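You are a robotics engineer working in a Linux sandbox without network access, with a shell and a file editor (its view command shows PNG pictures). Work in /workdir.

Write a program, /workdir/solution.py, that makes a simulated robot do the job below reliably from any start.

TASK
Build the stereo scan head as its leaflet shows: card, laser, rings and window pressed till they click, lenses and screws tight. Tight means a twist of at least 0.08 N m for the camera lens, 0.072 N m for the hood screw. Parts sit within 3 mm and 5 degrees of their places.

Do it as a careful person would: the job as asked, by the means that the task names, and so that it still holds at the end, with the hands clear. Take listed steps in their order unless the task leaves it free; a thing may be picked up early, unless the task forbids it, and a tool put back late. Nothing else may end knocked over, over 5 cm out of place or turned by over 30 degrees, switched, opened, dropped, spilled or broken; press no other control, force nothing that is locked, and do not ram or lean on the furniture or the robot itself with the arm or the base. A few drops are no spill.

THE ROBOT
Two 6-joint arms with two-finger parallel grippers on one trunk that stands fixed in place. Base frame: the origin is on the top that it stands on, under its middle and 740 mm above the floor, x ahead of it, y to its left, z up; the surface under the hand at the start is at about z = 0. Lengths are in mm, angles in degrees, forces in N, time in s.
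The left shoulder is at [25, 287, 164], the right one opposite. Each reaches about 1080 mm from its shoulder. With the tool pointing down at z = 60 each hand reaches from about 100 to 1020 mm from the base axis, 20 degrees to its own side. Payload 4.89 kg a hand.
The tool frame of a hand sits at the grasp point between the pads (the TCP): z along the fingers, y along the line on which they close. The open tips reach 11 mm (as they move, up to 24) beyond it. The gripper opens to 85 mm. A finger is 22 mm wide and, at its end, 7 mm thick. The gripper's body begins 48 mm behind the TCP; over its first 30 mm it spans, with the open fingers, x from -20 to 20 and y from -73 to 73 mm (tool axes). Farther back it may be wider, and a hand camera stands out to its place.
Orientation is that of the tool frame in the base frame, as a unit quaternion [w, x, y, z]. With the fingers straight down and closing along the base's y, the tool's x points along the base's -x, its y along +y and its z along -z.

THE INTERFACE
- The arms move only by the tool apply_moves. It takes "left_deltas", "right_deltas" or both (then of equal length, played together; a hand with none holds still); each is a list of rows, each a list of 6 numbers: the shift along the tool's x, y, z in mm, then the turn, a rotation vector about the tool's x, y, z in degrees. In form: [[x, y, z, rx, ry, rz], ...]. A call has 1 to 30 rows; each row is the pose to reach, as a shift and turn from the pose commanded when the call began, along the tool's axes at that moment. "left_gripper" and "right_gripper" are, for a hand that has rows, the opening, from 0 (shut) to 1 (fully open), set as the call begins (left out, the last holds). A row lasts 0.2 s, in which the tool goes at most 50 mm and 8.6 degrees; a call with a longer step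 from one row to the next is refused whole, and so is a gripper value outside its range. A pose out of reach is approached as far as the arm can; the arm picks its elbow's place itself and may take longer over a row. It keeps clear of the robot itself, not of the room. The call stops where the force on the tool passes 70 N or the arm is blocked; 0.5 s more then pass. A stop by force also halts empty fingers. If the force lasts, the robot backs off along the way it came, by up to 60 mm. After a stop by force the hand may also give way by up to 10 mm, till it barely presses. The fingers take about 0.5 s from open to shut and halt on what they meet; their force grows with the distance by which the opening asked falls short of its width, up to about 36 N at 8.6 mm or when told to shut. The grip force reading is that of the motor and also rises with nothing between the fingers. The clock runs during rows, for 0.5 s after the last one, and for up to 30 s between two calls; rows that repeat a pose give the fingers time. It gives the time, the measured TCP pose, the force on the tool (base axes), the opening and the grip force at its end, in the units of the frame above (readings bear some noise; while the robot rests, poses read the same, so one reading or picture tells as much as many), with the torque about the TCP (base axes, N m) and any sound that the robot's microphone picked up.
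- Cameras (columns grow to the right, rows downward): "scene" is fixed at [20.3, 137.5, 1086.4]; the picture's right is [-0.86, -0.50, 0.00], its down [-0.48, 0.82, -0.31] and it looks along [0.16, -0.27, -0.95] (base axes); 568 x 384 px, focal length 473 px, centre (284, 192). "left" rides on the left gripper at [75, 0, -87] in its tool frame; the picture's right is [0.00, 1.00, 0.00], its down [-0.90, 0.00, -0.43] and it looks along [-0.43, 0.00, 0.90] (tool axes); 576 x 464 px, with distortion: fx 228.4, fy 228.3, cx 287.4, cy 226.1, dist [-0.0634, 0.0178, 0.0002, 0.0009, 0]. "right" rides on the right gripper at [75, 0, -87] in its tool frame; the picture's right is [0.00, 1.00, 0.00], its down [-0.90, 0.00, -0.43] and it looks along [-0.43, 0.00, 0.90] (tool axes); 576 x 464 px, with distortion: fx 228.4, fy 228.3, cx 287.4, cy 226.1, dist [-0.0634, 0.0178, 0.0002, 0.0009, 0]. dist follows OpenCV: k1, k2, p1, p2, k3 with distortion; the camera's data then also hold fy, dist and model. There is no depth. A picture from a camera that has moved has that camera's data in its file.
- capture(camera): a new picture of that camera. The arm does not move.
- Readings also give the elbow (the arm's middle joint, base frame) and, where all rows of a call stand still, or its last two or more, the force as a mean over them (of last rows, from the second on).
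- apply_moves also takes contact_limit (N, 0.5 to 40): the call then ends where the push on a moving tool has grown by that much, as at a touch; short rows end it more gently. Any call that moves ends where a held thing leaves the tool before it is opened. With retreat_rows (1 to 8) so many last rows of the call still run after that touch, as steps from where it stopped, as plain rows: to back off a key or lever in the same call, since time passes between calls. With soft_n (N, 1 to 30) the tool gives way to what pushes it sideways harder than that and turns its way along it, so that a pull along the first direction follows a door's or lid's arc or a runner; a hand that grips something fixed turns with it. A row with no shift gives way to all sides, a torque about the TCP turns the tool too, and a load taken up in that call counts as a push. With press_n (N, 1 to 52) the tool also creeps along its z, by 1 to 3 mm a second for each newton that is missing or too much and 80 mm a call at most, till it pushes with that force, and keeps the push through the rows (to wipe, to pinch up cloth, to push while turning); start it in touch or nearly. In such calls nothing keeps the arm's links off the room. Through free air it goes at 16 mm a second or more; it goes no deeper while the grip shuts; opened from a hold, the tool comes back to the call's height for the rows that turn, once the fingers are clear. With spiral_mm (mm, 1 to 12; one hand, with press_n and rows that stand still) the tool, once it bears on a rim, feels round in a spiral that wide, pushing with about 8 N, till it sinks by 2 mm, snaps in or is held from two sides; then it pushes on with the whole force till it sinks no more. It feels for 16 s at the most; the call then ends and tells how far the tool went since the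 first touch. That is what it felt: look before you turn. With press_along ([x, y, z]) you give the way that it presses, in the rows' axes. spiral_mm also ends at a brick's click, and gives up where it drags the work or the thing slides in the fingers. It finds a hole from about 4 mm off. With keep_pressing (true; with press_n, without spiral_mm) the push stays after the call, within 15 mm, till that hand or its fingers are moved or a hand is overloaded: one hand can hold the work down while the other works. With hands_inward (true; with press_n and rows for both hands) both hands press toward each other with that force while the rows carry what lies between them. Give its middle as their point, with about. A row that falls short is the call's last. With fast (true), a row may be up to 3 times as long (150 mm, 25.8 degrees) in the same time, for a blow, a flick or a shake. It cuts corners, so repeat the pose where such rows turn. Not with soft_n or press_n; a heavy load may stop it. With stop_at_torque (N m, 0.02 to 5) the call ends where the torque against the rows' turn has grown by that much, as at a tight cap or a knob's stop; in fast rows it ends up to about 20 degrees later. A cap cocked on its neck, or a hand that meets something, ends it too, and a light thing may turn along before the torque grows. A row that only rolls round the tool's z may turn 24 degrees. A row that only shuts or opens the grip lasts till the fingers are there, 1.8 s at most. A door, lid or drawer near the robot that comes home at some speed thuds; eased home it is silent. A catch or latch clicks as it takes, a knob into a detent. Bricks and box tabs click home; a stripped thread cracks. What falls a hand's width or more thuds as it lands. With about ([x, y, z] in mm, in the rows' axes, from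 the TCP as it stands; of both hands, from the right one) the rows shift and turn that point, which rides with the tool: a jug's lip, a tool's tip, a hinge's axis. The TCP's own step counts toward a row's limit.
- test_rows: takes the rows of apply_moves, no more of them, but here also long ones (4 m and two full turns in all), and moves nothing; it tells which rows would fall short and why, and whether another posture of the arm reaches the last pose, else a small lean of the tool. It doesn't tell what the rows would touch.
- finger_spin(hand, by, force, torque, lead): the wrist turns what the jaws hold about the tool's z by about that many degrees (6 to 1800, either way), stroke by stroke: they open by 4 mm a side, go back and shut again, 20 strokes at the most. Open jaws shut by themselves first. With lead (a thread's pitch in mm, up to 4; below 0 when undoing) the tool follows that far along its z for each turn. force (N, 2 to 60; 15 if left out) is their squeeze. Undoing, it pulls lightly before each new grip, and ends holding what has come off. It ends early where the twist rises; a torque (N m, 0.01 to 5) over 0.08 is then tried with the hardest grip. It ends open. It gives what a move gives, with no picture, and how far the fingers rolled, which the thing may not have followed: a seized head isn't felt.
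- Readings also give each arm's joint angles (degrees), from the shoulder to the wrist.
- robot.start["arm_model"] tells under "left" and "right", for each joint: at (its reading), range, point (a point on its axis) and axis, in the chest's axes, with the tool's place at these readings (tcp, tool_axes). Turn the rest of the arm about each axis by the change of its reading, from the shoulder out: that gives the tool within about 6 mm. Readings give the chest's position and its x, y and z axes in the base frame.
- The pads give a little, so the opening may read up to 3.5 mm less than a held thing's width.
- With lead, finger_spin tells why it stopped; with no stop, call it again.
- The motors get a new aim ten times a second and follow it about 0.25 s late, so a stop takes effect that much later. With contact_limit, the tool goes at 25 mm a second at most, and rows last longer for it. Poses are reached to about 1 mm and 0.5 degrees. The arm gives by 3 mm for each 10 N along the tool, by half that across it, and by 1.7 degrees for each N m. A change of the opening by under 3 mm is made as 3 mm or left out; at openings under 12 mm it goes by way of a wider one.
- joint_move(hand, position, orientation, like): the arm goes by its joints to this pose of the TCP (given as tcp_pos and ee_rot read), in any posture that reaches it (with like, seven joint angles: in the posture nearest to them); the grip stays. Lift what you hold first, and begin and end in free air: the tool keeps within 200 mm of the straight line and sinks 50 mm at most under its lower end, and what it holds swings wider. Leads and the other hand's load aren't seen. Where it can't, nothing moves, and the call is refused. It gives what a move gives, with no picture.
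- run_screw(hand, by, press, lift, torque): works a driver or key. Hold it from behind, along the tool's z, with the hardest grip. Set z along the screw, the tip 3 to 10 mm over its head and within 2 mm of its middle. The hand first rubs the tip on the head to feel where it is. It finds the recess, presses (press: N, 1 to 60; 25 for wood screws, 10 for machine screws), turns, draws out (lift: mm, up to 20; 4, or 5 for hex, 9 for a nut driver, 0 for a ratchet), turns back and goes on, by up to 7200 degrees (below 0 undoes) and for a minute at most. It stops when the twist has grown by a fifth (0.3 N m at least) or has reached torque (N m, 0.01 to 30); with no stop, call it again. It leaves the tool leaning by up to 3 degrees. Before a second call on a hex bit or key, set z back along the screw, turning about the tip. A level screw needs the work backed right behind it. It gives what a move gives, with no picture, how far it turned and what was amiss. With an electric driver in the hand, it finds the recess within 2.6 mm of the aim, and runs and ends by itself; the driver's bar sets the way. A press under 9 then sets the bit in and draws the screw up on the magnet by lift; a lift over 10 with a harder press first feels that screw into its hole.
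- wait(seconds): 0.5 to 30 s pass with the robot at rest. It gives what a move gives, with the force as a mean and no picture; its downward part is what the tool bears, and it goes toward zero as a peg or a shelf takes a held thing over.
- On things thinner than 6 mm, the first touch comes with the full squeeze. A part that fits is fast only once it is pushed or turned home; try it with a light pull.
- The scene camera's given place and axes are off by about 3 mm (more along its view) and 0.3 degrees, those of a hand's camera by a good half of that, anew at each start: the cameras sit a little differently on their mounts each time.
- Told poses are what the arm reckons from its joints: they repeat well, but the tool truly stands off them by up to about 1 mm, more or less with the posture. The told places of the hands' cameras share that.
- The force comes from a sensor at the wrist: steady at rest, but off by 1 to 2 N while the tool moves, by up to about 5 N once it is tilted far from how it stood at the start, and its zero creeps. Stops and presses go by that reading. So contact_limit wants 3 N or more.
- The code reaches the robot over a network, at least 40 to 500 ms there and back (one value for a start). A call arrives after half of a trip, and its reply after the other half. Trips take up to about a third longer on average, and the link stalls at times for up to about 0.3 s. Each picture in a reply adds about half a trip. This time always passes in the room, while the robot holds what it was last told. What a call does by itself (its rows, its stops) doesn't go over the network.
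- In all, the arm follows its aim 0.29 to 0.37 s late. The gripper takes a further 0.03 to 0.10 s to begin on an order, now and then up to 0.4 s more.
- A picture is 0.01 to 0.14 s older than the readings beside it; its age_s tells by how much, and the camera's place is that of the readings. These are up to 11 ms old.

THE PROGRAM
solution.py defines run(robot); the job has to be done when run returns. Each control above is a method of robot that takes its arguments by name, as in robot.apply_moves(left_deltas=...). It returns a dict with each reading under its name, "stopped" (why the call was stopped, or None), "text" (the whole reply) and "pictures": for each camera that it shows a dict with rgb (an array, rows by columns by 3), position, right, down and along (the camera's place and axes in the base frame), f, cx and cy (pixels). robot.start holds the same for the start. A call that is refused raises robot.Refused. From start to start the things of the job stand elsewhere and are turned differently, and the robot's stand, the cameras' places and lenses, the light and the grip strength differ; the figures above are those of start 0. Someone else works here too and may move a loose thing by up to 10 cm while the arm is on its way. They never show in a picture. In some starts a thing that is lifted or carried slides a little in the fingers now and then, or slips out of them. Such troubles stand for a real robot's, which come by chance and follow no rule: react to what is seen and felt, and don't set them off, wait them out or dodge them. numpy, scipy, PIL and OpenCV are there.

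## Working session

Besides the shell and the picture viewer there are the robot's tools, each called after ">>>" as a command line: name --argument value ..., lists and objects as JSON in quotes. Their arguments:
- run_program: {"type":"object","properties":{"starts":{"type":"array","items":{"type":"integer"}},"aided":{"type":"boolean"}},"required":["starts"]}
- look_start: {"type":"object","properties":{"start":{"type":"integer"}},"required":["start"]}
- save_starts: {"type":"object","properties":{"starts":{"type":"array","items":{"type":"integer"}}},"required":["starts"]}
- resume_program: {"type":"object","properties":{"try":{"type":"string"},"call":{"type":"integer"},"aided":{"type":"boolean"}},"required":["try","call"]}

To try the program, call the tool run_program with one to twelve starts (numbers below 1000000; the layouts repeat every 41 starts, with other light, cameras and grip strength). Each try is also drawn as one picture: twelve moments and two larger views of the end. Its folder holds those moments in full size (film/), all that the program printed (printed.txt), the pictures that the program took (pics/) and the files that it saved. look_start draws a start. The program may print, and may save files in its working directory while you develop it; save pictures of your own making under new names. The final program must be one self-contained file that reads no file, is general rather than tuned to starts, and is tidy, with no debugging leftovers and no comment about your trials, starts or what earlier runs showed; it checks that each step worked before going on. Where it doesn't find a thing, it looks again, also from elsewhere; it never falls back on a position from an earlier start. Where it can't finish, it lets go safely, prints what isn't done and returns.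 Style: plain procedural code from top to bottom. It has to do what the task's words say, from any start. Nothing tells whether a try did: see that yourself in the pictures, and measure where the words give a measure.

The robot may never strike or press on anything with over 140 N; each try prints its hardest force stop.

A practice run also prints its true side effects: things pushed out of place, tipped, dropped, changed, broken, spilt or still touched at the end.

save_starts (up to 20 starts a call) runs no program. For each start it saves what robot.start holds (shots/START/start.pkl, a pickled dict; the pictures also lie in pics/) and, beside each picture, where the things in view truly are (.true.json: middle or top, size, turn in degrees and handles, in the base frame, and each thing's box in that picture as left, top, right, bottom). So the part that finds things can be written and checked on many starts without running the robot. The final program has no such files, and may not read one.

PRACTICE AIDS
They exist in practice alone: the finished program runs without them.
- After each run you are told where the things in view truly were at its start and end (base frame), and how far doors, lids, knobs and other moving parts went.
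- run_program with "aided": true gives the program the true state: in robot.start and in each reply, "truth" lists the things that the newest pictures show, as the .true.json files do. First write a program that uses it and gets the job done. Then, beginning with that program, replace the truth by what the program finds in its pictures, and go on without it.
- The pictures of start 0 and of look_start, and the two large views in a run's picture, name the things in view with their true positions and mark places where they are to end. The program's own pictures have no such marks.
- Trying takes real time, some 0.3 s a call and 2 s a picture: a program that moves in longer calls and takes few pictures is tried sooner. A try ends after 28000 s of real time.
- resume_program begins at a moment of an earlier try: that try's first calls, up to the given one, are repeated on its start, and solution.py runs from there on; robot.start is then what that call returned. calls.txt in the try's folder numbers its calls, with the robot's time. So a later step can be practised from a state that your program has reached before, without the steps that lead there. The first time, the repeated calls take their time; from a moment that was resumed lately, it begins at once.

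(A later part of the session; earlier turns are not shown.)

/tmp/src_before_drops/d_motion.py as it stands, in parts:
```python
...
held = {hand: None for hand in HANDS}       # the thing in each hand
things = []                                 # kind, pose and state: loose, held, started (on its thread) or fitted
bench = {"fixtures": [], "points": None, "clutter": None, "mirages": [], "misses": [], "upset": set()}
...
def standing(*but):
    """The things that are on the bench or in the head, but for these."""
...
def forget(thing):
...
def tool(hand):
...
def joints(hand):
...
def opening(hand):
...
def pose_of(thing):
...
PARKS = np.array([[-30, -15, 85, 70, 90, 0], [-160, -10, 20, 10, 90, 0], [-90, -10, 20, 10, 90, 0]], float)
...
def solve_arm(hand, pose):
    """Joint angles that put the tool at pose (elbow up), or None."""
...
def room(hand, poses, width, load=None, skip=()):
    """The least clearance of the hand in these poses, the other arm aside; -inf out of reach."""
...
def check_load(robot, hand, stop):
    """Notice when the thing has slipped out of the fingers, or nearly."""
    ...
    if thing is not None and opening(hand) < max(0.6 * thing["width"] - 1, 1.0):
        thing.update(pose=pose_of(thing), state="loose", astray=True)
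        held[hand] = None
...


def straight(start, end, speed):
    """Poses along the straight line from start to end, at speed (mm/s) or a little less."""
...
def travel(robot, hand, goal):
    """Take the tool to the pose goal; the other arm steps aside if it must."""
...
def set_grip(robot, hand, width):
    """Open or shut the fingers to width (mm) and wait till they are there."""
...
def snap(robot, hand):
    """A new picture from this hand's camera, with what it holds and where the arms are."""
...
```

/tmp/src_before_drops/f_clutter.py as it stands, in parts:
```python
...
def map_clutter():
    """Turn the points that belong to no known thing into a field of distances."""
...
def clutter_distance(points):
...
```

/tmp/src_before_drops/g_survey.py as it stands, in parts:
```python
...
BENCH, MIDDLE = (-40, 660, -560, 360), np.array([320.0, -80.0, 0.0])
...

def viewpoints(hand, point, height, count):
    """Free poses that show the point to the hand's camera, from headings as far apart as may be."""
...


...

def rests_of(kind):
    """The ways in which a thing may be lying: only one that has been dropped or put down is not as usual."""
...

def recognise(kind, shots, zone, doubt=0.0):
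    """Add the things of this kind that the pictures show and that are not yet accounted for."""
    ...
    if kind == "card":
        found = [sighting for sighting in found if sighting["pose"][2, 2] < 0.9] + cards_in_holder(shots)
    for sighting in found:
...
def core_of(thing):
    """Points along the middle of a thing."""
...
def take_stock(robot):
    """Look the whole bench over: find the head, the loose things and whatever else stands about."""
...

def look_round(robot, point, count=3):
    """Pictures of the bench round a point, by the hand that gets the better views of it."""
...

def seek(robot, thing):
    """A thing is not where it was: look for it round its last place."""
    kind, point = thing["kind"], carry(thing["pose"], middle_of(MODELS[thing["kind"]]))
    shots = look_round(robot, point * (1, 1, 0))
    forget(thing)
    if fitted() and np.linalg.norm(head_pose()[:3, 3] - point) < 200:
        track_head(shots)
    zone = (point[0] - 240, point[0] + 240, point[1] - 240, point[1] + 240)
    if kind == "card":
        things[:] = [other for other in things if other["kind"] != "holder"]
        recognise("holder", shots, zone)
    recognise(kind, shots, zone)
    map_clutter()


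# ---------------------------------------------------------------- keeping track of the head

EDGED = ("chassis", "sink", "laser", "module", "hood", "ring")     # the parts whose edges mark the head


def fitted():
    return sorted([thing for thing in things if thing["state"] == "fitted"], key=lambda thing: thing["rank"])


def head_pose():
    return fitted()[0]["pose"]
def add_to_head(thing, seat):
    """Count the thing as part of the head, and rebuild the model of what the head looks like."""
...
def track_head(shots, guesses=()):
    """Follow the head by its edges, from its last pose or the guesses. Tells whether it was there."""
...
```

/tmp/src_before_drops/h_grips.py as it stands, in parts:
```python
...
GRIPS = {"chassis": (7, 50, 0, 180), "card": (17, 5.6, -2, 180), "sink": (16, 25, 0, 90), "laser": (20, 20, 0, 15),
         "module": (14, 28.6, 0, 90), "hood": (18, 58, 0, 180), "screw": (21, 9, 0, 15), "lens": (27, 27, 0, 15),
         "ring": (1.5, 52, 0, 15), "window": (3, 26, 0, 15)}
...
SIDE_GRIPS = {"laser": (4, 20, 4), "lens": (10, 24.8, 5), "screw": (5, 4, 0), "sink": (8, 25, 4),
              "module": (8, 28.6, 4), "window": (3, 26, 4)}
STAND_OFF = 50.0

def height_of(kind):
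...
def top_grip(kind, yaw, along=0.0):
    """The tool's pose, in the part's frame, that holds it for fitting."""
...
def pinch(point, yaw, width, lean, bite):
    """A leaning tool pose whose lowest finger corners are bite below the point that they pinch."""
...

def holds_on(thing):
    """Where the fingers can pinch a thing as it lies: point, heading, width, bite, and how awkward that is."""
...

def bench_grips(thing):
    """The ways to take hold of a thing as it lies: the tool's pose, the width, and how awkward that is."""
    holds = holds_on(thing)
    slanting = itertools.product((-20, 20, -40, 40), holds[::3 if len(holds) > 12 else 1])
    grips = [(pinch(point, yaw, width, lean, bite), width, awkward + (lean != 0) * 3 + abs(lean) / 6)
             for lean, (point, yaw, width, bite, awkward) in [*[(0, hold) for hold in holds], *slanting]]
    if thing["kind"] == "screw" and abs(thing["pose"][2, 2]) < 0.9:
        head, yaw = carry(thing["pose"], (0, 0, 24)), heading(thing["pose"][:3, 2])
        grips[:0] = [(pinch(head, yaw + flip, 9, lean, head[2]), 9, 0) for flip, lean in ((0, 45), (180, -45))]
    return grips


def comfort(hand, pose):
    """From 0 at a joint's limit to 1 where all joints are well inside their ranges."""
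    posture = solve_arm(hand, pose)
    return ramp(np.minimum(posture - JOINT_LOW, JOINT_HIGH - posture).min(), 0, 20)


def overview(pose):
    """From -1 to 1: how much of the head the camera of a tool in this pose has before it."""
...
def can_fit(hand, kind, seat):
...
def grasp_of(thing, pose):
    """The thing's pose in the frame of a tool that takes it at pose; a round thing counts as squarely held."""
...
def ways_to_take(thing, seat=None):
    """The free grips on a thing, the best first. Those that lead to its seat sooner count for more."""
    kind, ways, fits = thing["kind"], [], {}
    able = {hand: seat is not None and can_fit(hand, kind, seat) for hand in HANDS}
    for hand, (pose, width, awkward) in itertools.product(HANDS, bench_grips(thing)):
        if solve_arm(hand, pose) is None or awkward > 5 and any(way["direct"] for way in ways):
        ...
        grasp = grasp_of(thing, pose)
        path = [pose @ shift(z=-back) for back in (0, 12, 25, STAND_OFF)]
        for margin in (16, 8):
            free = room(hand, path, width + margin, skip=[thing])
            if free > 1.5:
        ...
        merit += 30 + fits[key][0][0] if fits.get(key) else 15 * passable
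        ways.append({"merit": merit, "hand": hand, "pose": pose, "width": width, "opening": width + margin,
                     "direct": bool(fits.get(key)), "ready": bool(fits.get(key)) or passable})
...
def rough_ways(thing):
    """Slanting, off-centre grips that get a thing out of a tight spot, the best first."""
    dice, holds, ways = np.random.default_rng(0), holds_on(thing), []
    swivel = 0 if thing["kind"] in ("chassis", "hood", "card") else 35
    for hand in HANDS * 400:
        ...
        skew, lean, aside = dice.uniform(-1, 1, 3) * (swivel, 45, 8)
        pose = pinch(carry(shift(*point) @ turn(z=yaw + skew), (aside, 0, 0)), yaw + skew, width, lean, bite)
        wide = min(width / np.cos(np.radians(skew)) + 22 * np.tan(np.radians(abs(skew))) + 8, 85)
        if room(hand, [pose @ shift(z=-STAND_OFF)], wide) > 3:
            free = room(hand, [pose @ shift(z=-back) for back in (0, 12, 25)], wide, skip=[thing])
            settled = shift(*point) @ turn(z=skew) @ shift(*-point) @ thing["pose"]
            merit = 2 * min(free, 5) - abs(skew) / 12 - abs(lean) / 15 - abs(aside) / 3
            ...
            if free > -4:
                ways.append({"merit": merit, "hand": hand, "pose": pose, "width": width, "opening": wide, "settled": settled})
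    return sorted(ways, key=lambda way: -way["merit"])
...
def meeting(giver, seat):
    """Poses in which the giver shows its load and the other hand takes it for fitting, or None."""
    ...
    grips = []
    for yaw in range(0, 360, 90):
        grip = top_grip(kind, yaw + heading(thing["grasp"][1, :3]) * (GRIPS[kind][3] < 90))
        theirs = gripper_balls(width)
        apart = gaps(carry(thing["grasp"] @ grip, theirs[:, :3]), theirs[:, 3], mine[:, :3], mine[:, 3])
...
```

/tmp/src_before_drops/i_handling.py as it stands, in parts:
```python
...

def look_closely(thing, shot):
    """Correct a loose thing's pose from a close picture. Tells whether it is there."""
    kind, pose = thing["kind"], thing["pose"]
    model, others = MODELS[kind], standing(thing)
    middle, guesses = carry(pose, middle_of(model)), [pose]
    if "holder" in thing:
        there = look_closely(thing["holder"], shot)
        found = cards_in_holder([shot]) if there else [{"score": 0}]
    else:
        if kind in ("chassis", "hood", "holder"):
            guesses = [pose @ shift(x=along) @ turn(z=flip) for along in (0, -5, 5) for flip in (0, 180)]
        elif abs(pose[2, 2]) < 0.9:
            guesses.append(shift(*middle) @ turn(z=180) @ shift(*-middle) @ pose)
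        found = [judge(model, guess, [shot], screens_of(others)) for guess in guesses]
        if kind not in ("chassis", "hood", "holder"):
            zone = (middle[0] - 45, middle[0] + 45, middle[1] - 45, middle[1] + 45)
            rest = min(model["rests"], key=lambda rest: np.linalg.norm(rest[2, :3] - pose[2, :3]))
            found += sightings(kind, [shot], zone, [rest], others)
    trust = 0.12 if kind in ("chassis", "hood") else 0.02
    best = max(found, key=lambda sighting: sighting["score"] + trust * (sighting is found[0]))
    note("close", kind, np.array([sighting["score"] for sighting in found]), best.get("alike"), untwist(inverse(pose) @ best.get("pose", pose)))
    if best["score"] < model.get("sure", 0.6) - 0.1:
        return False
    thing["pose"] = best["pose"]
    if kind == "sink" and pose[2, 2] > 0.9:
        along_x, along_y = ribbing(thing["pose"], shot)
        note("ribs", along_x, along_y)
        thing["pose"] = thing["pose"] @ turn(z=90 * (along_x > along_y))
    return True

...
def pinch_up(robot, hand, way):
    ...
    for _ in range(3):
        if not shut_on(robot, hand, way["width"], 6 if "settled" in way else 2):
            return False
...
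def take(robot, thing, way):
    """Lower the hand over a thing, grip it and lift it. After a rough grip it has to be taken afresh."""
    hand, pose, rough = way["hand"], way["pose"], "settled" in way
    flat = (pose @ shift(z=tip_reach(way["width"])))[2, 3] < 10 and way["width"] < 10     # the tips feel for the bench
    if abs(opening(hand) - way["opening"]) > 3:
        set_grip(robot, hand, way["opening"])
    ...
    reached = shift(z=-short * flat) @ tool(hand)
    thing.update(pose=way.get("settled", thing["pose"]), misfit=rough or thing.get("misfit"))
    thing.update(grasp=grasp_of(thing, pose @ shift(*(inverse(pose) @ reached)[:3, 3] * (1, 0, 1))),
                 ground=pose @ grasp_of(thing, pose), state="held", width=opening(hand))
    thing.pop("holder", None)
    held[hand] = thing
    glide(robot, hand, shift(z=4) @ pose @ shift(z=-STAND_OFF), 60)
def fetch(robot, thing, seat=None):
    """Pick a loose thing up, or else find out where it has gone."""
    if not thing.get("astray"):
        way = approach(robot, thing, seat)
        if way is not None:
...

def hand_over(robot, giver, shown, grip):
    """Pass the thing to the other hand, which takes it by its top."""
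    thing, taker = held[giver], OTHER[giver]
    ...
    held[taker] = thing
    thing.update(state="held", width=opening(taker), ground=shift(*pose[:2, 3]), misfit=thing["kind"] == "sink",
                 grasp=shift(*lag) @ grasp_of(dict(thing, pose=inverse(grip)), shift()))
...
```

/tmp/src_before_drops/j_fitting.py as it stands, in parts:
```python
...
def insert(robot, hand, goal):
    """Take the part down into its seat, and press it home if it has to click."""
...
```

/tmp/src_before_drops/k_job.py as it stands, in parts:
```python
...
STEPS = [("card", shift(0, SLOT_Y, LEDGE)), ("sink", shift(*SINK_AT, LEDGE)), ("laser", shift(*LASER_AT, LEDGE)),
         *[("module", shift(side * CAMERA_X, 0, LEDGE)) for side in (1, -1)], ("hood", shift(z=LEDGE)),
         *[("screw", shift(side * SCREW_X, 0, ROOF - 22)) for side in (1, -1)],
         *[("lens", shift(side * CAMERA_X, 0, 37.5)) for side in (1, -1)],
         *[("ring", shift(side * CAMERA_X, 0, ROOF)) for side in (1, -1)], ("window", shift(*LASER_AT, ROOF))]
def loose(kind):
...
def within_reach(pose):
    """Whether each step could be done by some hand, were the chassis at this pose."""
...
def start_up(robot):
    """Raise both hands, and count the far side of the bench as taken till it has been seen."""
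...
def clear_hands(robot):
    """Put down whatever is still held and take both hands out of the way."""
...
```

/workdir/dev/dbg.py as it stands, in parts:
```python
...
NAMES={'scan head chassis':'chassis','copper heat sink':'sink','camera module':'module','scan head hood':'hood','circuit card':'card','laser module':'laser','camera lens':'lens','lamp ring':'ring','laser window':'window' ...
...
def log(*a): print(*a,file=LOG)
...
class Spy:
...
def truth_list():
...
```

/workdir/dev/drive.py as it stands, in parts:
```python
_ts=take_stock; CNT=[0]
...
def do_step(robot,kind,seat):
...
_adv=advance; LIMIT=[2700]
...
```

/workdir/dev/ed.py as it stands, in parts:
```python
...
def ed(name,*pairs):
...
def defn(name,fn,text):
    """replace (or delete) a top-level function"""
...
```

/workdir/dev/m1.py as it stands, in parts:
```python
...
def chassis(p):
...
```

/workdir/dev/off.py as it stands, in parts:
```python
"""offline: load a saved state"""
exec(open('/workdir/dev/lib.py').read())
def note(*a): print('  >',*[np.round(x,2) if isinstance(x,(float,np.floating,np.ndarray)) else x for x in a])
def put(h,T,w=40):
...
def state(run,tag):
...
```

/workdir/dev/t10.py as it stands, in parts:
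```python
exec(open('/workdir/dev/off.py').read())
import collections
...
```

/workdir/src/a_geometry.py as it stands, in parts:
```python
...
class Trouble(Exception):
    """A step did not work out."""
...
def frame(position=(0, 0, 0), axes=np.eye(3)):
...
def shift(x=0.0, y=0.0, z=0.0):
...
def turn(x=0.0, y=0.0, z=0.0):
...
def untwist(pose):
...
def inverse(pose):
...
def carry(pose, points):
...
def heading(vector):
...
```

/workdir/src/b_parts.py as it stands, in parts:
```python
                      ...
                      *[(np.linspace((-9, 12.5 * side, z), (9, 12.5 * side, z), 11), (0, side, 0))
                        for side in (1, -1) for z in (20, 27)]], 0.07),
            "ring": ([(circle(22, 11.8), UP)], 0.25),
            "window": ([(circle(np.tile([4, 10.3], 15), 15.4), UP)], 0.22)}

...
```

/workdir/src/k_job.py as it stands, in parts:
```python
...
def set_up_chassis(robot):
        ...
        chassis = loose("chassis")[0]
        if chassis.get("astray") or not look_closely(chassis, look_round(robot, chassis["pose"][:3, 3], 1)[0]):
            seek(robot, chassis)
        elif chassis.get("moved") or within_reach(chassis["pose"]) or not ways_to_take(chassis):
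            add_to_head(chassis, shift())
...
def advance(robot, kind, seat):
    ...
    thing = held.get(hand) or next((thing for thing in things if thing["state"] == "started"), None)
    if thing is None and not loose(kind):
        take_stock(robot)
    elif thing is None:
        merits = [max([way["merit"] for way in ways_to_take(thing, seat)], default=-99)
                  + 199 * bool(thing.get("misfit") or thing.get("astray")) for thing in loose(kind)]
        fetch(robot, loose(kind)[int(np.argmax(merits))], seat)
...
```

```bash
cd /workdir; cat > /tmp/e1.py <<'E'
import sys; sys.path.insert(0,'/workdir/dev')
from ed import *
ed('b_parts.py','for z in (20, 27)]], 0.07)','for z in (20, 27)]], 0.1)','11.8), UP)], 0.25)','11.8), UP)], 0.35)','15.4), UP)], 0.22)','15.4), UP)], 0.55)')
ed('d_motion.py','thing.update(pose=pose_of(thing), state="loose", astray=True)','thing.update(pose=settled(thing["kind"], pose_of(thing)), state="loose", astray=True)')
defn('g_survey.py','viewpoints','''
def viewpoints(hand, point, height, count, aside=0):
    """Free poses that show the point to the hand's camera, from headings as far apart as may be."""
    poses = [fingers_down((point[0], point[1], height), yaw) @ shift(-30, aside) for yaw in range(-180, 180, 20)]
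    poses = [pose for pose in poses if room(hand, [pose], opening(hand), held[hand]) > 15]
    poses.sort(key=lambda pose: solve_arm(hand, pose)[5])
    if len(poses) > count:
        poses = [poses[int((i + 0.5) * len(poses) / count)] for i in range(count)]
    return poses[::-1] if joints(hand)[5] > 0 else poses
''')
defn('g_survey.py','rests_of','')
defn('g_survey.py','recognise','''
def recognise(kind, shots, zone, doubt=0.0, near=False):
    """Add the things of this kind that the pictures show and that are not yet accounted for.

    Only a kind that has been upset may lie in any way; unless seen from near by, it then counts as just glimpsed.
    """
    model, others, upset = MODELS[kind], standing(), kind in bench["upset"]
    found = sightings(kind, shots, zone, model["rests"][:None if upset else 1], others)
    if kind == "card":
        found = [sighting for sighting in found if sighting["pose"][2, 2] < 0.9] + cards_in_holder(shots, zone)
    if upset and (near or max([sighting["score"] for sighting in found], default=0) < 0.8):
        found += strays(kind, shots, zone, others)
    for sighting in found:
        spots = carry(sighting["pose"], balls_of(model)[:, :3])
        if not near and settled(kind, sighting["pose"])[2, 2] != model["rests"][0][2, 2]:
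            sighting["score"] *= 0.93
        if clutter_distance(spots * (1, 1, 0) + 78 * UP).min() < 12 and not near:
            sighting["score"] *= 0.6
        sighting["score"] *= 0.87 ** sum(name == kind and np.linalg.norm(spots.mean(0) - spot) < 18
                                         for name, spot in bench["mirages"])
    for sighting in sorted(found, key=lambda sighting: -sighting["score"]):
        wanted = model["count"] > sum(thing["kind"] == kind for thing in things)
        if not wanted or sighting["score"] <= model.get("sure", 0.6) - doubt:
            break
        beside = [other for other in standing() if other is not sighting.get("holder")]
        if play_under(sighting, beside) > -6 if "stray" in sighting else not covered(core_of(sighting), beside):
            pose = right_way_up(kind, sighting["pose"], shots) if near else sighting["pose"]
            things.append(dict(sighting, pose=pose, glimpsed=upset and not near and "holder" not in sighting))
            note("found", kind, sighting["score"], pose[:3, 3], pose[:3, 2], near, off_rest(things[-1]))
''')
defn('g_survey.py','cards_in_holder','''
def cards_in_holder(shots, zone=BENCH):
    """The ways in which the card may stand in the holder's slot, with their scores."""
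    found = []
    for holder in [thing for thing in things if thing["kind"] == "holder"]:
        views = best_shots(shots, holder["pose"][:3, 3], *MODELS["card"]["views"])
        for first, second in itertools.product((0, 180), repeat=2) if views else ():
            pose = holder["pose"] @ turn(z=first) @ shift(0, -24.6, 4) @ turn(z=second)
            sighting = judge(MODELS["card"], pose, views, screens_of([holder]), amid=True)
            found.append(dict(sighting, kind="card", state="loose", pose=pose, holder=holder))
    return found
'''.replace(', zone=BENCH',''))
ed('g_survey.py','cards_in_holder(shots, zone)','cards_in_holder(shots)')
defn('g_survey.py','look_round','''
def look_round(robot, point, count=3, near=False):
    """Pictures of the bench round a point, by the hand that gets the better views; from near by they are aslant."""
    options = []
    stations = [(0.0, point[2] + 95, 100), (0.0, point[2] + 95, -100), (0.1, point[2] + 135, 90)] if near else []
    for hand, (pull, height, aside) in itertools.product(HANDS, stations + [(0.0, 170, 0), (0.25, 170, 0), (0.5, 190, 0)]):
        poses = viewpoints(hand, point + pull * (MIDDLE - point), height, count, aside)
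        merit = len(poses) - 4 * pull - 0.8 * (held[hand] is not None) - np.linalg.norm(tool(hand)[:3, 3] - point) / 2000
        if poses:
            merit += near * (np.ptp([solve_arm(hand, pose)[5] for pose in poses]) / 100 + 1.5 * (aside != 0))
            options.append((merit, hand, poses))
    if not options:
        raise Trouble("no hand gets a view of the place")
    _, hand, poses = max(options, key=lambda option: option[0])
    if held[hand] is None:
        set_grip(robot, hand, 9)
    shots = []
    for pose in poses:
        travel(robot, hand, pose)
        shots.append(snap(robot, hand))
    return shots
''')
defn('g_survey.py','seek','''
def seek(robot, thing):
    """Look for a thing round its last place, or from near by at one that has just been glimpsed."""
    kind, near = thing["kind"], bool(thing.get("glimpsed"))
    point = carry(thing["pose"], middle_of(MODELS[kind]))
    shots = look_round(robot, point, 3 + near, near)
    forget(thing)
    if fitted() and np.linalg.norm(head_pose()[:3, 3] - point) < 200:
        track_head(shots)
    reach = 240 if not near else 130 if len(MODELS[kind]["key"]) > 3 else 70
    zone = (point[0] - reach, point[0] + reach, point[1] - reach, point[1] + reach)
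    if kind == "card" and not near:
        holders = [other for other in things if other["kind"] == "holder"]
        for holder in holders:
            forget(holder)
        recognise("holder", shots, zone)
        things.extend(holders if all(other["kind"] != "holder" for other in things) else ())
    count = len(things)
    for doubt in (0.0, 0.13):
        if len(things) == count:
            recognise(kind, shots, zone, doubt, near)
    if near and len(things) == count:
        bench["mirages"].append((kind, point))
    map_clutter()
''')
# grips
ed('h_grips.py','"module": (8, 28.6, 4), "window": (3, 26, 4)}','''"module": (8, 28.6, 4), "window": (7, 26, 4), "ring": (6, 52, 17)}
# How the card is held when it lies flat: where (x, z), the fingers' line (from its x), the width and the awkwardness.
CARD_GRIPS = {"chips down": [(28, 18.7, 90, 37.4, 0), (-28, 18.7, 90, 37.4, 0), *[(0, z, 0, 79.5, 2) for z in (10, 27)]],
              "chips up": [(0, 11, 0, 25.8, 0), (0, 23.5, 90, 22, 8)]}''')
defn('h_grips.py','holds_on','''
def holds_on(kind, pose):
    """Where the fingers can pinch a thing that lies on the bench: point, heading, width, bite, and how awkward that is."""
    tip, width, offset, step = GRIPS[kind]
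    length = height_of(kind)
    turns = [heading(pose[:3, 0]) + yaw for yaw in range(0, 360, step)]
    if pose[2, 2] > 0.9:
        bite = min(8.0, (length - tip) / 2)
        return [(carry(pose, (along, offset, tip + bite)), yaw, width, bite, abs(along) / 10)
                for along in ((0, -35, 35) if kind in ("hood", "chassis") else (0,)) for yaw in turns]
    if kind == "card":
        face, depth, bite = ("chips down", 0.0, 3.8) if pose[2, 1] > 0 else ("chips up", -3.8, 2.0)
        return [(carry(pose, (x, depth, z)), yaw + line + 90, width, bite, awkward)
                for x, z, line, width, awkward in CARD_GRIPS[face] for yaw in turns]
    along, width, tip = SIDE_GRIPS[kind]
    if pose[2, 2] < -0.9:
        return [(carry(pose, (0, 0, min(length / 2, 10))), yaw, width, 4.0, 0) for yaw in turns]
    point, middle, yaw = carry(pose, (0, 0, along)), carry(pose, (0, 0, length / 2)), heading(pose[:3, 2])
    return [hold for flip in (0, 180) for hold in ((point, yaw + flip, width, point[2] - tip, flip / 60),
                                                   (middle, yaw + flip + 90, length, middle[2] - min(tip, 2), 16))]
''')
defn('h_grips.py','bench_grips','''
def bench_grips(thing):
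    """The ways to take hold of a thing as it lies: the tool's pose, the width, and how awkward that is."""
    level = settled(thing["kind"], thing["pose"])
    holds, tilt = holds_on(thing["kind"], level), thing["pose"] @ inverse(level)
    slanting = itertools.product((-20, 20, -40, 40), holds[::3 if len(holds) > 12 else 1])
    grips = [(pinch(point, yaw, width, lean, bite), width, awkward + (lean != 0) * 3 + abs(lean) / 6)
             for lean, (point, yaw, width, bite, awkward) in [*[(0, hold) for hold in holds], *slanting]]
    if thing["kind"] == "screw" and abs(level[2, 2]) < 0.9:
        head, yaw = carry(level, (0, 0, 24)), heading(level[:3, 2])
        grips[:0] = [(pinch(head, yaw + flip, 9, lean, head[2]), 9, 0) for flip, lean in ((0, 45), (180, -45))]
    return [(tilt @ pose, width, awkward + tilt_cost(tilt @ pose) * (tilt[2, 2] < 0.999)) for pose, width, awkward in grips
            if lowest_tip(tilt @ pose, width) > -1.5]


def lowest_tip(pose, width):
    """The height of the lowest corner of the finger tips."""
    return (pose @ shift(z=tip_reach(width)))[2, 3] - abs(pose[2, 0]) * 11 - abs(pose[2, 1]) * (width / 2 + 7)
'''.replace('tilt_cost(tilt @ pose) * (tilt[2, 2] < 0.999)','8 * abs((tilt @ pose)[2, 1])'))
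ed('h_grips.py',
'''    kind, ways, fits = thing["kind"], [], {}
    able = {hand: seat is not None and can_fit(hand, kind, seat) for hand in HANDS}''',
'''    kind, ways, fits = thing["kind"], [], {}
    tilt, rise = off_rest(thing)
    able = {hand: seat is not None and tilt < 5 and can_fit(hand, kind, seat) for hand in HANDS}''',
'for back in (0, 12, 25, STAND_OFF)]','for back in (3.5 * (rise > 1), 12, 25, STAND_OFF)]',
'free = room(hand, path, width + margin, skip=[thing])','free = room(hand, path, min(width + margin, 85), skip=[thing])',
'"opening": width + margin,','"opening": min(width + margin, 85),',
'''    dice, holds, ways = np.random.default_rng(0), holds_on(thing), []
''','''    dice, level, ways = np.random.default_rng(0), settled(thing["kind"], thing["pose"]), []
    holds, tilt = holds_on(thing["kind"], level), thing["pose"] @ inverse(level)
''',
'pose = pinch(carry(shift(*point)','pose = tilt @ pinch(carry(shift(*point)',
'if room(hand, [pose @ shift(z=-STAND_OFF)], wide) > 3:','if lowest_tip(pose, width) > -3 and room(hand, [pose @ shift(z=-STAND_OFF)], wide) > 3:',
'settled = shift(*point) @ turn(z=skew) @ shift(*-point) @ thing["pose"]','swung = tilt @ shift(*point) @ turn(z=skew) @ shift(*-point) @ level',
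'"settled": settled}','"swung": swung}',
'''    for yaw in range(0, 360, 90):
        grip = top_grip(kind, yaw + heading(thing["grasp"][1, :3]) * (GRIPS[kind][3] < 90))
''','''    for yaw, higher in itertools.product(range(0, 360, max(GRIPS[kind][3], 90)), (7 if kind == "card" else 0,)):
        grip = shift(z=higher) @ top_grip(kind, yaw + heading(thing["grasp"][1, :3]) * (GRIPS[kind][3] < 90))
'''.replace('yaw, higher in itertools.product(range(0, 360, max(GRIPS[kind][3], 90)), (7 if kind == "card" else 0,))','yaw in range(0, 360, max(GRIPS[kind][3], 90))').replace('shift(z=higher)','shift(z=7 * (kind == "card"))'))
defn('i_handling.py','look_closely','''
def look_closely(thing, shot):
    """Correct a loose thing's pose from a close picture. Tells whether it is there."""
    kind, pose = thing["kind"], thing["pose"]
    model, others = MODELS[kind], standing(thing)
    middle, guesses, trust = carry(pose, middle_of(model)), [pose], 0.12
    if "holder" in thing:
        found = cards_in_holder([shot]) if look_closely(thing["holder"], shot) else [{"score": 0}]
        trust = 0.02
    elif off_rest(thing).max() > 1:
        found = [judge(model, pose, [shot], screens_of(others), tipping=0.2, amid=True)]
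    else:
        if kind in ("chassis", "hood", "holder"):
            guesses = [pose @ shift(x=along) @ turn(z=flip) for along in (0, -5, 5) for flip in (0, 180)]
        elif abs(pose[2, 2]) < 0.9:
            guesses.append(shift(*middle) @ turn(z=180) @ shift(*-middle) @ pose)
        found = [judge(model, guess, [shot], screens_of(others), amid="stray" in thing) for guess in guesses]
        if kind not in ("chassis", "hood", "holder"):
            zone = (middle[0] - 45, middle[0] + 45, middle[1] - 45, middle[1] + 45)
            rest = min(model["rests"], key=lambda rest: np.linalg.norm(rest[2, :3] - pose[2, :3]))
            found += sightings(kind, [shot], zone, [rest], others)
            trust = 0.08 if "stray" in thing or kind == "screw" else 0.02
    best = max(found, key=lambda sighting: sighting["score"] + trust * (sighting is found[0]))
    note("close", kind, np.array([sighting["score"] for sighting in found]), best.get("alike"), untwist(inverse(pose) @ best.get("pose", pose)))
    if best["score"] < model.get("sure", 0.6) - 0.1:
        return False
    thing["pose"] = right_way_up(kind, best["pose"], [shot]) if abs(pose[2, 2]) > 0.9 else best["pose"]
    return True
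''')
ed('i_handling.py','6 if "settled" in way else 2','6 if "swung" in way else 2',
'''    hand, pose, rough = way["hand"], way["pose"], "settled" in way
    flat = (pose @ shift(z=tip_reach(way["width"])))[2, 3] < 10 and way["width"] < 10     # the tips feel for the bench
''','''    hand, pose, (tilt, rise) = way["hand"], way["pose"], off_rest(thing)
    flat = thing["kind"] in ("screw", "card") and abs(thing["pose"][2, 2]) < 0.5 and tilt < 5     # the tips feel for the ground
    rough = "swung" in way or tilt >= 5 or rise > 1 and not flat
''',
'''After a rough grip it has to be taken afresh.''','''After a rough grip it has to be put down and taken afresh.''',
'way.get("settled", thing["pose"])','way.get("swung", thing["pose"])',
'''ground=pose @ grasp_of(thing, pose), state''','''ground=settled(thing["kind"], pose @ grasp_of(thing, pose)), state''',
'''    thing.pop("holder", None)
''','''    for key in ("holder", "stray"):
        thing.pop(key, None)
''',
'''    if not thing.get("astray"):
        way''','''    if not thing.get("astray") and not thing.get("glimpsed"):
        way''',
'''ground=shift(*pose[:2, 3]), misfit=thing["kind"] == "sink",''','''ground=shift(*pose[:2, 3]), misfit=thing["kind"] in STANDING,''',
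'''def hand_over(robot, giver, shown, grip):
    """Pass the thing to the other hand, which takes it by its top."""''','''def hand_over(robot, giver, shown, grip):
    """Pass the thing to the other hand, which takes it by its top. One that had toppled is then stood up for a look."""''')
ed('h_grips.py','STAND_OFF = 50.0','STANDING = ("sink", "module", "ring", "window")     # the parts that usually stand upright on the bench\nSTAND_OFF = 50.0')
ed('k_job.py','''    if thing is None and not loose(kind):
        take_stock(robot)
''','''    if thing is None and not loose(kind):
        bench["upset"].add(kind)
        take_stock(robot)
''',
'199 * bool(thing.get("misfit") or thing.get("astray"))','199 * any(map(thing.get, ("misfit", "astray", "glimpsed")))',
'''        if chassis.get("astray") or not look_closely(chassis, look_round(robot, chassis["pose"][:3, 3], 1)[0]):
            seek(robot, chassis)
        elif chassis.get("moved") or within_reach(chassis["pose"]) or not ways_to_take(chassis):''',
'''        doubtful = chassis.get("astray") or chassis.get("glimpsed")
        if doubtful or not look_closely(chassis, look_round(robot, chassis["pose"][:3, 3], 1)[0]):
            seek(robot, chassis)
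        elif off_rest(chassis).max() < 1 and (chassis.get("moved") or within_reach(chassis["pose"]) or not ways_to_take(chassis)):''')
E
python3 /tmp/e1.py; cat > /tmp/t.py <<'E'
exec(open('/workdir/dev/off.py').read())
import time
state('037_start2','0'); seats=dict(STEPS)
for kind in ('card','sink','module','ring','window','laser','lens','screw'):
  for ri,rest in enumerate(MODELS[kind]['rests']):
    if rest[2,2]>0.9: continue
    t=[x for x in things if x['kind']==kind][0]; keep=dict(t); t.pop('holder',0)
    t['pose']=shift(200,-180,0)@turn(z=40)@rest
    t0=time.time(); W=ways_to_take(t,seats[kind]); out=[]
    for w in W[:3]:
        h=w['hand']; t.update(grasp=grasp_of(t,w['pose']),width=w['width'],state='held'); held[h]=t; put(h,w['pose']@shift(z=-50),w['width'])
        m=meeting(h,seats[kind]); out.append((h[0],round(w['merit']),w['width'],w['ready'],round(angle_between(w['pose'][:3,2],-UP)),m and round(angle_between((m[0]@t['grasp'])[:3,2],UP))))
        held[h]=None; t['state']='loose'; put(h,PARKS[0])
    print(kind,ri,round(rest[2,2],1),len(W),out,round(time.time()-t0,1)); t.clear(); t.update(keep)
E
python3 /tmp/t.py | sed 's/np.float64//g'
```

```text
card 1 0.0 26 [('l', 32, 25.8, np.True_, 0, 70), ('l', 32, 25.8, np.True_, 0, 70), ('r', 30, 25.8, np.True_, 0, 70)] 0.4
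card 2 0.0 26 [('l', 33, 37.4, np.True_, 0, 70), ('r', 31, 37.4, np.True_, 0, 70), ('r', 30, 37.4, np.True_, 0, 70)] 0.5
sink 1 0.0 25 [('l', 33, 25, np.True_, 0, 70), ('r', 30, 25, np.True_, 0, 70), ('l', 30, 25, np.True_, 0, 70)] 0.4
sink 2 0.0 25 [('l', 33, 25, np.True_, 0, 70), ('r', 30, 25, np.True_, 0, 70), ('l', 30, 25, np.True_, 0, 70)] 0.4
sink 3 -1.0 27 [('l', 33, 25, np.True_, 0, None), ('l', 33, 25, np.True_, 0, None), ('l', 33, 25, np.True_, 0, None)] 4.7
module 1 0.0 25 [('l', 31, 28.6, np.True_, 0, 70), ('r', 29, 28.6, np.True_, 0, 70), ('l', 28, 28.6, np.True_, 0, 70)] 0.4
module 2 -1.0 27 [('l', 33, 28.6, np.True_, 0, None), ('l', 33, 28.6, np.True_, 0, None), ('l', 33, 28.6, np.True_, 0, None)] 7.6
ring 1 -1.0 55 [('l', 33, 52, np.True_, 0, None), ('l', 33, 52, np.True_, 0, None), ('l', 33, 52, np.True_, 0, None)] 9.5
ring 2 0.0 27 [('l', 27, 52, np.True_, 0, 45), ('r', 25, 52, np.True_, 0, 45), ('l', 24, 52, np.True_, 0, 45)] 0.7
window 1 0.0 24 [('l', 31, 26, np.True_, 0, 70), ('r', 29, 26, np.True_, 0, 45), ('l', 28, 26, np.True_, 0, 70)] 0.7
window 2 -1.0 76 [('l', 33, 26, np.True_, 0, None), ('l', 33, 26, np.True_, 0, None), ('l', 33, 26, np.True_, 0, None)] 5.0
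laser 0 0.0 25 [('l', 33, 20, np.True_, 0, 70), ('r', 30, 20, np.True_, 0, 70), ('l', 30, 20, np.True_, 0, 70)] 0.7
laser 2 -1.0 83 [('l', 33, 20, np.True_, 0, None), ('l', 33, 20, np.True_, 0, None), ('l', 33, 20, np.True_, 0, None)] 6.8
lens 0 0.1 25 [('l', 33, 24.8, np.True_, 0, 70), ('r', 30, 24.8, np.True_, 0, 45), ('l', 30, 24.8, np.True_, 0, 70)] 0.7
lens 2 -1.0 83 [('l', 33, 24.8, np.True_, 0, None), ('l', 33, 24.8, np.True_, 0, None), ('l', 33, 24.8, np.True_, 0, None)] 5.7
screw 0 0.1 25 [('l', 33, 4, np.True_, 0, 70), ('r', 30, 4, np.True_, 0, 45), ('l', 30, 4, np.True_, 0, 70)] 0.7
screw 2 -1.0 81 [('l', 33, 4, np.True_, 0, None), ('l', 33, 4, np.True_, 0, None), ('l', 33, 4, np.True_, 0, None)] 6.7
```

```bash
cd /workdir; python3 - <<'E'
import sys; sys.path.insert(0,'/workdir/dev')
from ed import *
ed('h_grips.py','''    grips = [(pinch(point, yaw, width, lean, bite), width, awkward + (lean != 0) * 3 + abs(lean) / 6)
''','''    best = 40 * (level[2, 2] < -0.9)     # the hands cannot meet head on, so what is upside down is taken aslant
    grips = [(pinch(point, yaw, width, lean, bite), width, awkward + (abs(lean) != best) * 3 + abs(abs(lean) - best) / 6)
''')
E
python3 /tmp/t.py | sed 's/np.float64//g' | grep -- -1.0
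```

```text
sink 3 -1.0 27 [('r', 33, 25, np.True_, 40, 90), ('l', 33, 25, np.True_, 40, 90), ('l', 33, 25, np.True_, 40, 45)] 1.1
module 2 -1.0 27 [('r', 33, 28.6, np.True_, 40, 45), ('l', 33, 28.6, np.True_, 40, 90), ('l', 33, 28.6, np.True_, 40, 70)] 1.9
ring 1 -1.0 55 [('r', 30, 52, np.True_, 40, 70), ('l', 29, 52, np.True_, 40, 70), ('r', 27, 52, np.True_, 40, 70)] 1.4
window 2 -1.0 76 [('r', 32, 26, np.True_, 40, 45), ('l', 31, 26, np.True_, 40, 90), ('r', 31, 26, np.True_, 40, 45)] 2.6
laser 2 -1.0 83 [('r', 33, 20, np.True_, 40, 70), ('r', 33, 20, np.True_, 40, 70), ('r', 33, 20, np.True_, 40, 70)] 2.6
lens 2 -1.0 83 [('r', 33, 24.8, np.True_, 40, 90), ('r', 33, 24.8, np.True_, 40, 90), ('r', 33, 24.8, np.True_, 40, 90)] 5.7
screw 2 -1.0 81 [('r', 33, 4, np.True_, 40, 90), ('r', 33, 4, np.True_, 40, 90), ('r', 33, 4, np.True_, 40, 90)] 1.4
```

```bash
cd /workdir; cat > dev/x6.py <<'E'
exec(open('/workdir/dev/dbg.py').read())
exec(open('/workdir/dev/drive.py').read())
ARM={'rows':None,'tilt':0,'until':1e9,'skip':0}
_play=play
def play(robot,hand,poses,**o):
    t=held[hand]
    if t is None or ARM['rows'] is None or any(k.endswith('gripper') for k in o) or 'press_n' in o: return _play(robot,hand,poses,**o)
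    if ARM['skip'] and t['grasp'][2,2]>-0.9: return _play(robot,hand,poses,**o)
    if ARM['rows']>=len(poses) and 'contact_limit' not in o: ARM['rows']-=len(poses); return _play(robot,hand,poses,**o)
    k=0 if 'contact_limit' in o else ARM['rows']; ARM['rows']=None
    if k: _play(robot,hand,poses[:k])
    rest=poses[k:k+3] if 'contact_limit' not in o else [aim[hand]]
    for _ in range(30 if ARM['tilt'] else 0):
        a=RNG.uniform(0,6.28); G=frame(aim[hand][:3,3]+(0,0,15),(turn(ARM['tilt']*np.cos(a),ARM['tilt']*np.sin(a),0)@aim[hand])[:3,:3])
        if room(hand,straight(aim[hand],G,100),opening(hand)+16,t)>12 and np.abs(solve_arm(hand,G)-joints(hand)).max()<75:
            _play(robot,hand,straight(aim[hand],G,100)); rest=[G]; break
    w=opening(hand); held[hand]=None
    _play(robot,hand,rest+[rest[-1]]*2,**{hand+'_gripper':min((w+16)/85,1)}); _play(robot,hand,[rest[-1]]*4,**{hand+'_gripper':0.0})
    held[hand]=t; note('INJECT',t['kind'],aim[hand][:3,3],ARM['tilt']); check_load(robot,hand,'left the tool')
    raise Trouble('still held')
_rec=recognise
def recognise(kind,shots,zone,doubt=0.0,near=False):
    n=len(things); _rec(kind,shots,zone,doubt,near)
    if kind in bench['upset']:
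        c=np.array([(zone[0]+zone[1])/2,(zone[2]+zone[3])/2])
        for u in truth_list():
            if NAMES.get(u['name'])==kind and np.linalg.norm(u['centre'][:2]-c)<(zone[1]-zone[0])*0.75:
                log('  TRUE',kind,u['centre'],'t',u['tilt'],*[f"e{np.round(carry(t['pose'],(0,-2*(kind=='card'),height_of(kind)/2))-u['centre']).astype(int)} t{angle_between(t['pose'][:3,2],UP):.0f}" for t in things[n:]])
class Late(Exception): pass
def advance(robot,kind,seat):
    if now['clock']>ARM['until'] and not any(held.values()) or now['clock']>ARM['until']+120: raise Late()
    _adv(robot,kind,seat)
def tighten(robot,thing,seat): add_to_head(thing,seat)
def take_stock(robot):
    CNT[0]+=1
    if CNT[0]>2: raise Late()
    _ts(robot)
def run(robot):
    global RNG
    robot=Spy(robot); start_up(robot); seed=int(os.getcwd().split('start')[-1]); RNG=np.random.default_rng(seed+SALT)
    do_step(robot,'chassis',shift())
    for i,drop in PLAN[seed%len(PLAN)]:
        kind,seat=STEPS[i]
        if now['clock']>END: break
        ARM.update(rows=int(RNG.integers(3,13)) if drop else None,tilt=RNG.choice([0,int(RNG.uniform(25,50))]) if drop==1 else int(RNG.uniform(50,70)),until=now['clock']+380,skip=kind in('laser','lens','screw') and RNG.random()<0.6); CNT[0]=0
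        if kind in('hood','card'): ARM['tilt']=0
        try: ok=do_step(robot,kind,seat)
        except Late: ok=False
        note('RESULT',kind,ok)
        if not ok:
            ARM['rows']=None; clear_hands(robot)
            for t in loose(kind)[:1]: forget(t)
    clear_hands(robot)
SALT=0; END=1050
PLAN=[[(0,1),(1,1),(2,1),(3,1),(4,2),(5,1)],[(0,1),(3,2),(5,1),(12,2),(10,2),(6,1),(8,1)]]
E
cp dev/x6.py solution.py
```

```text
(no output)
```

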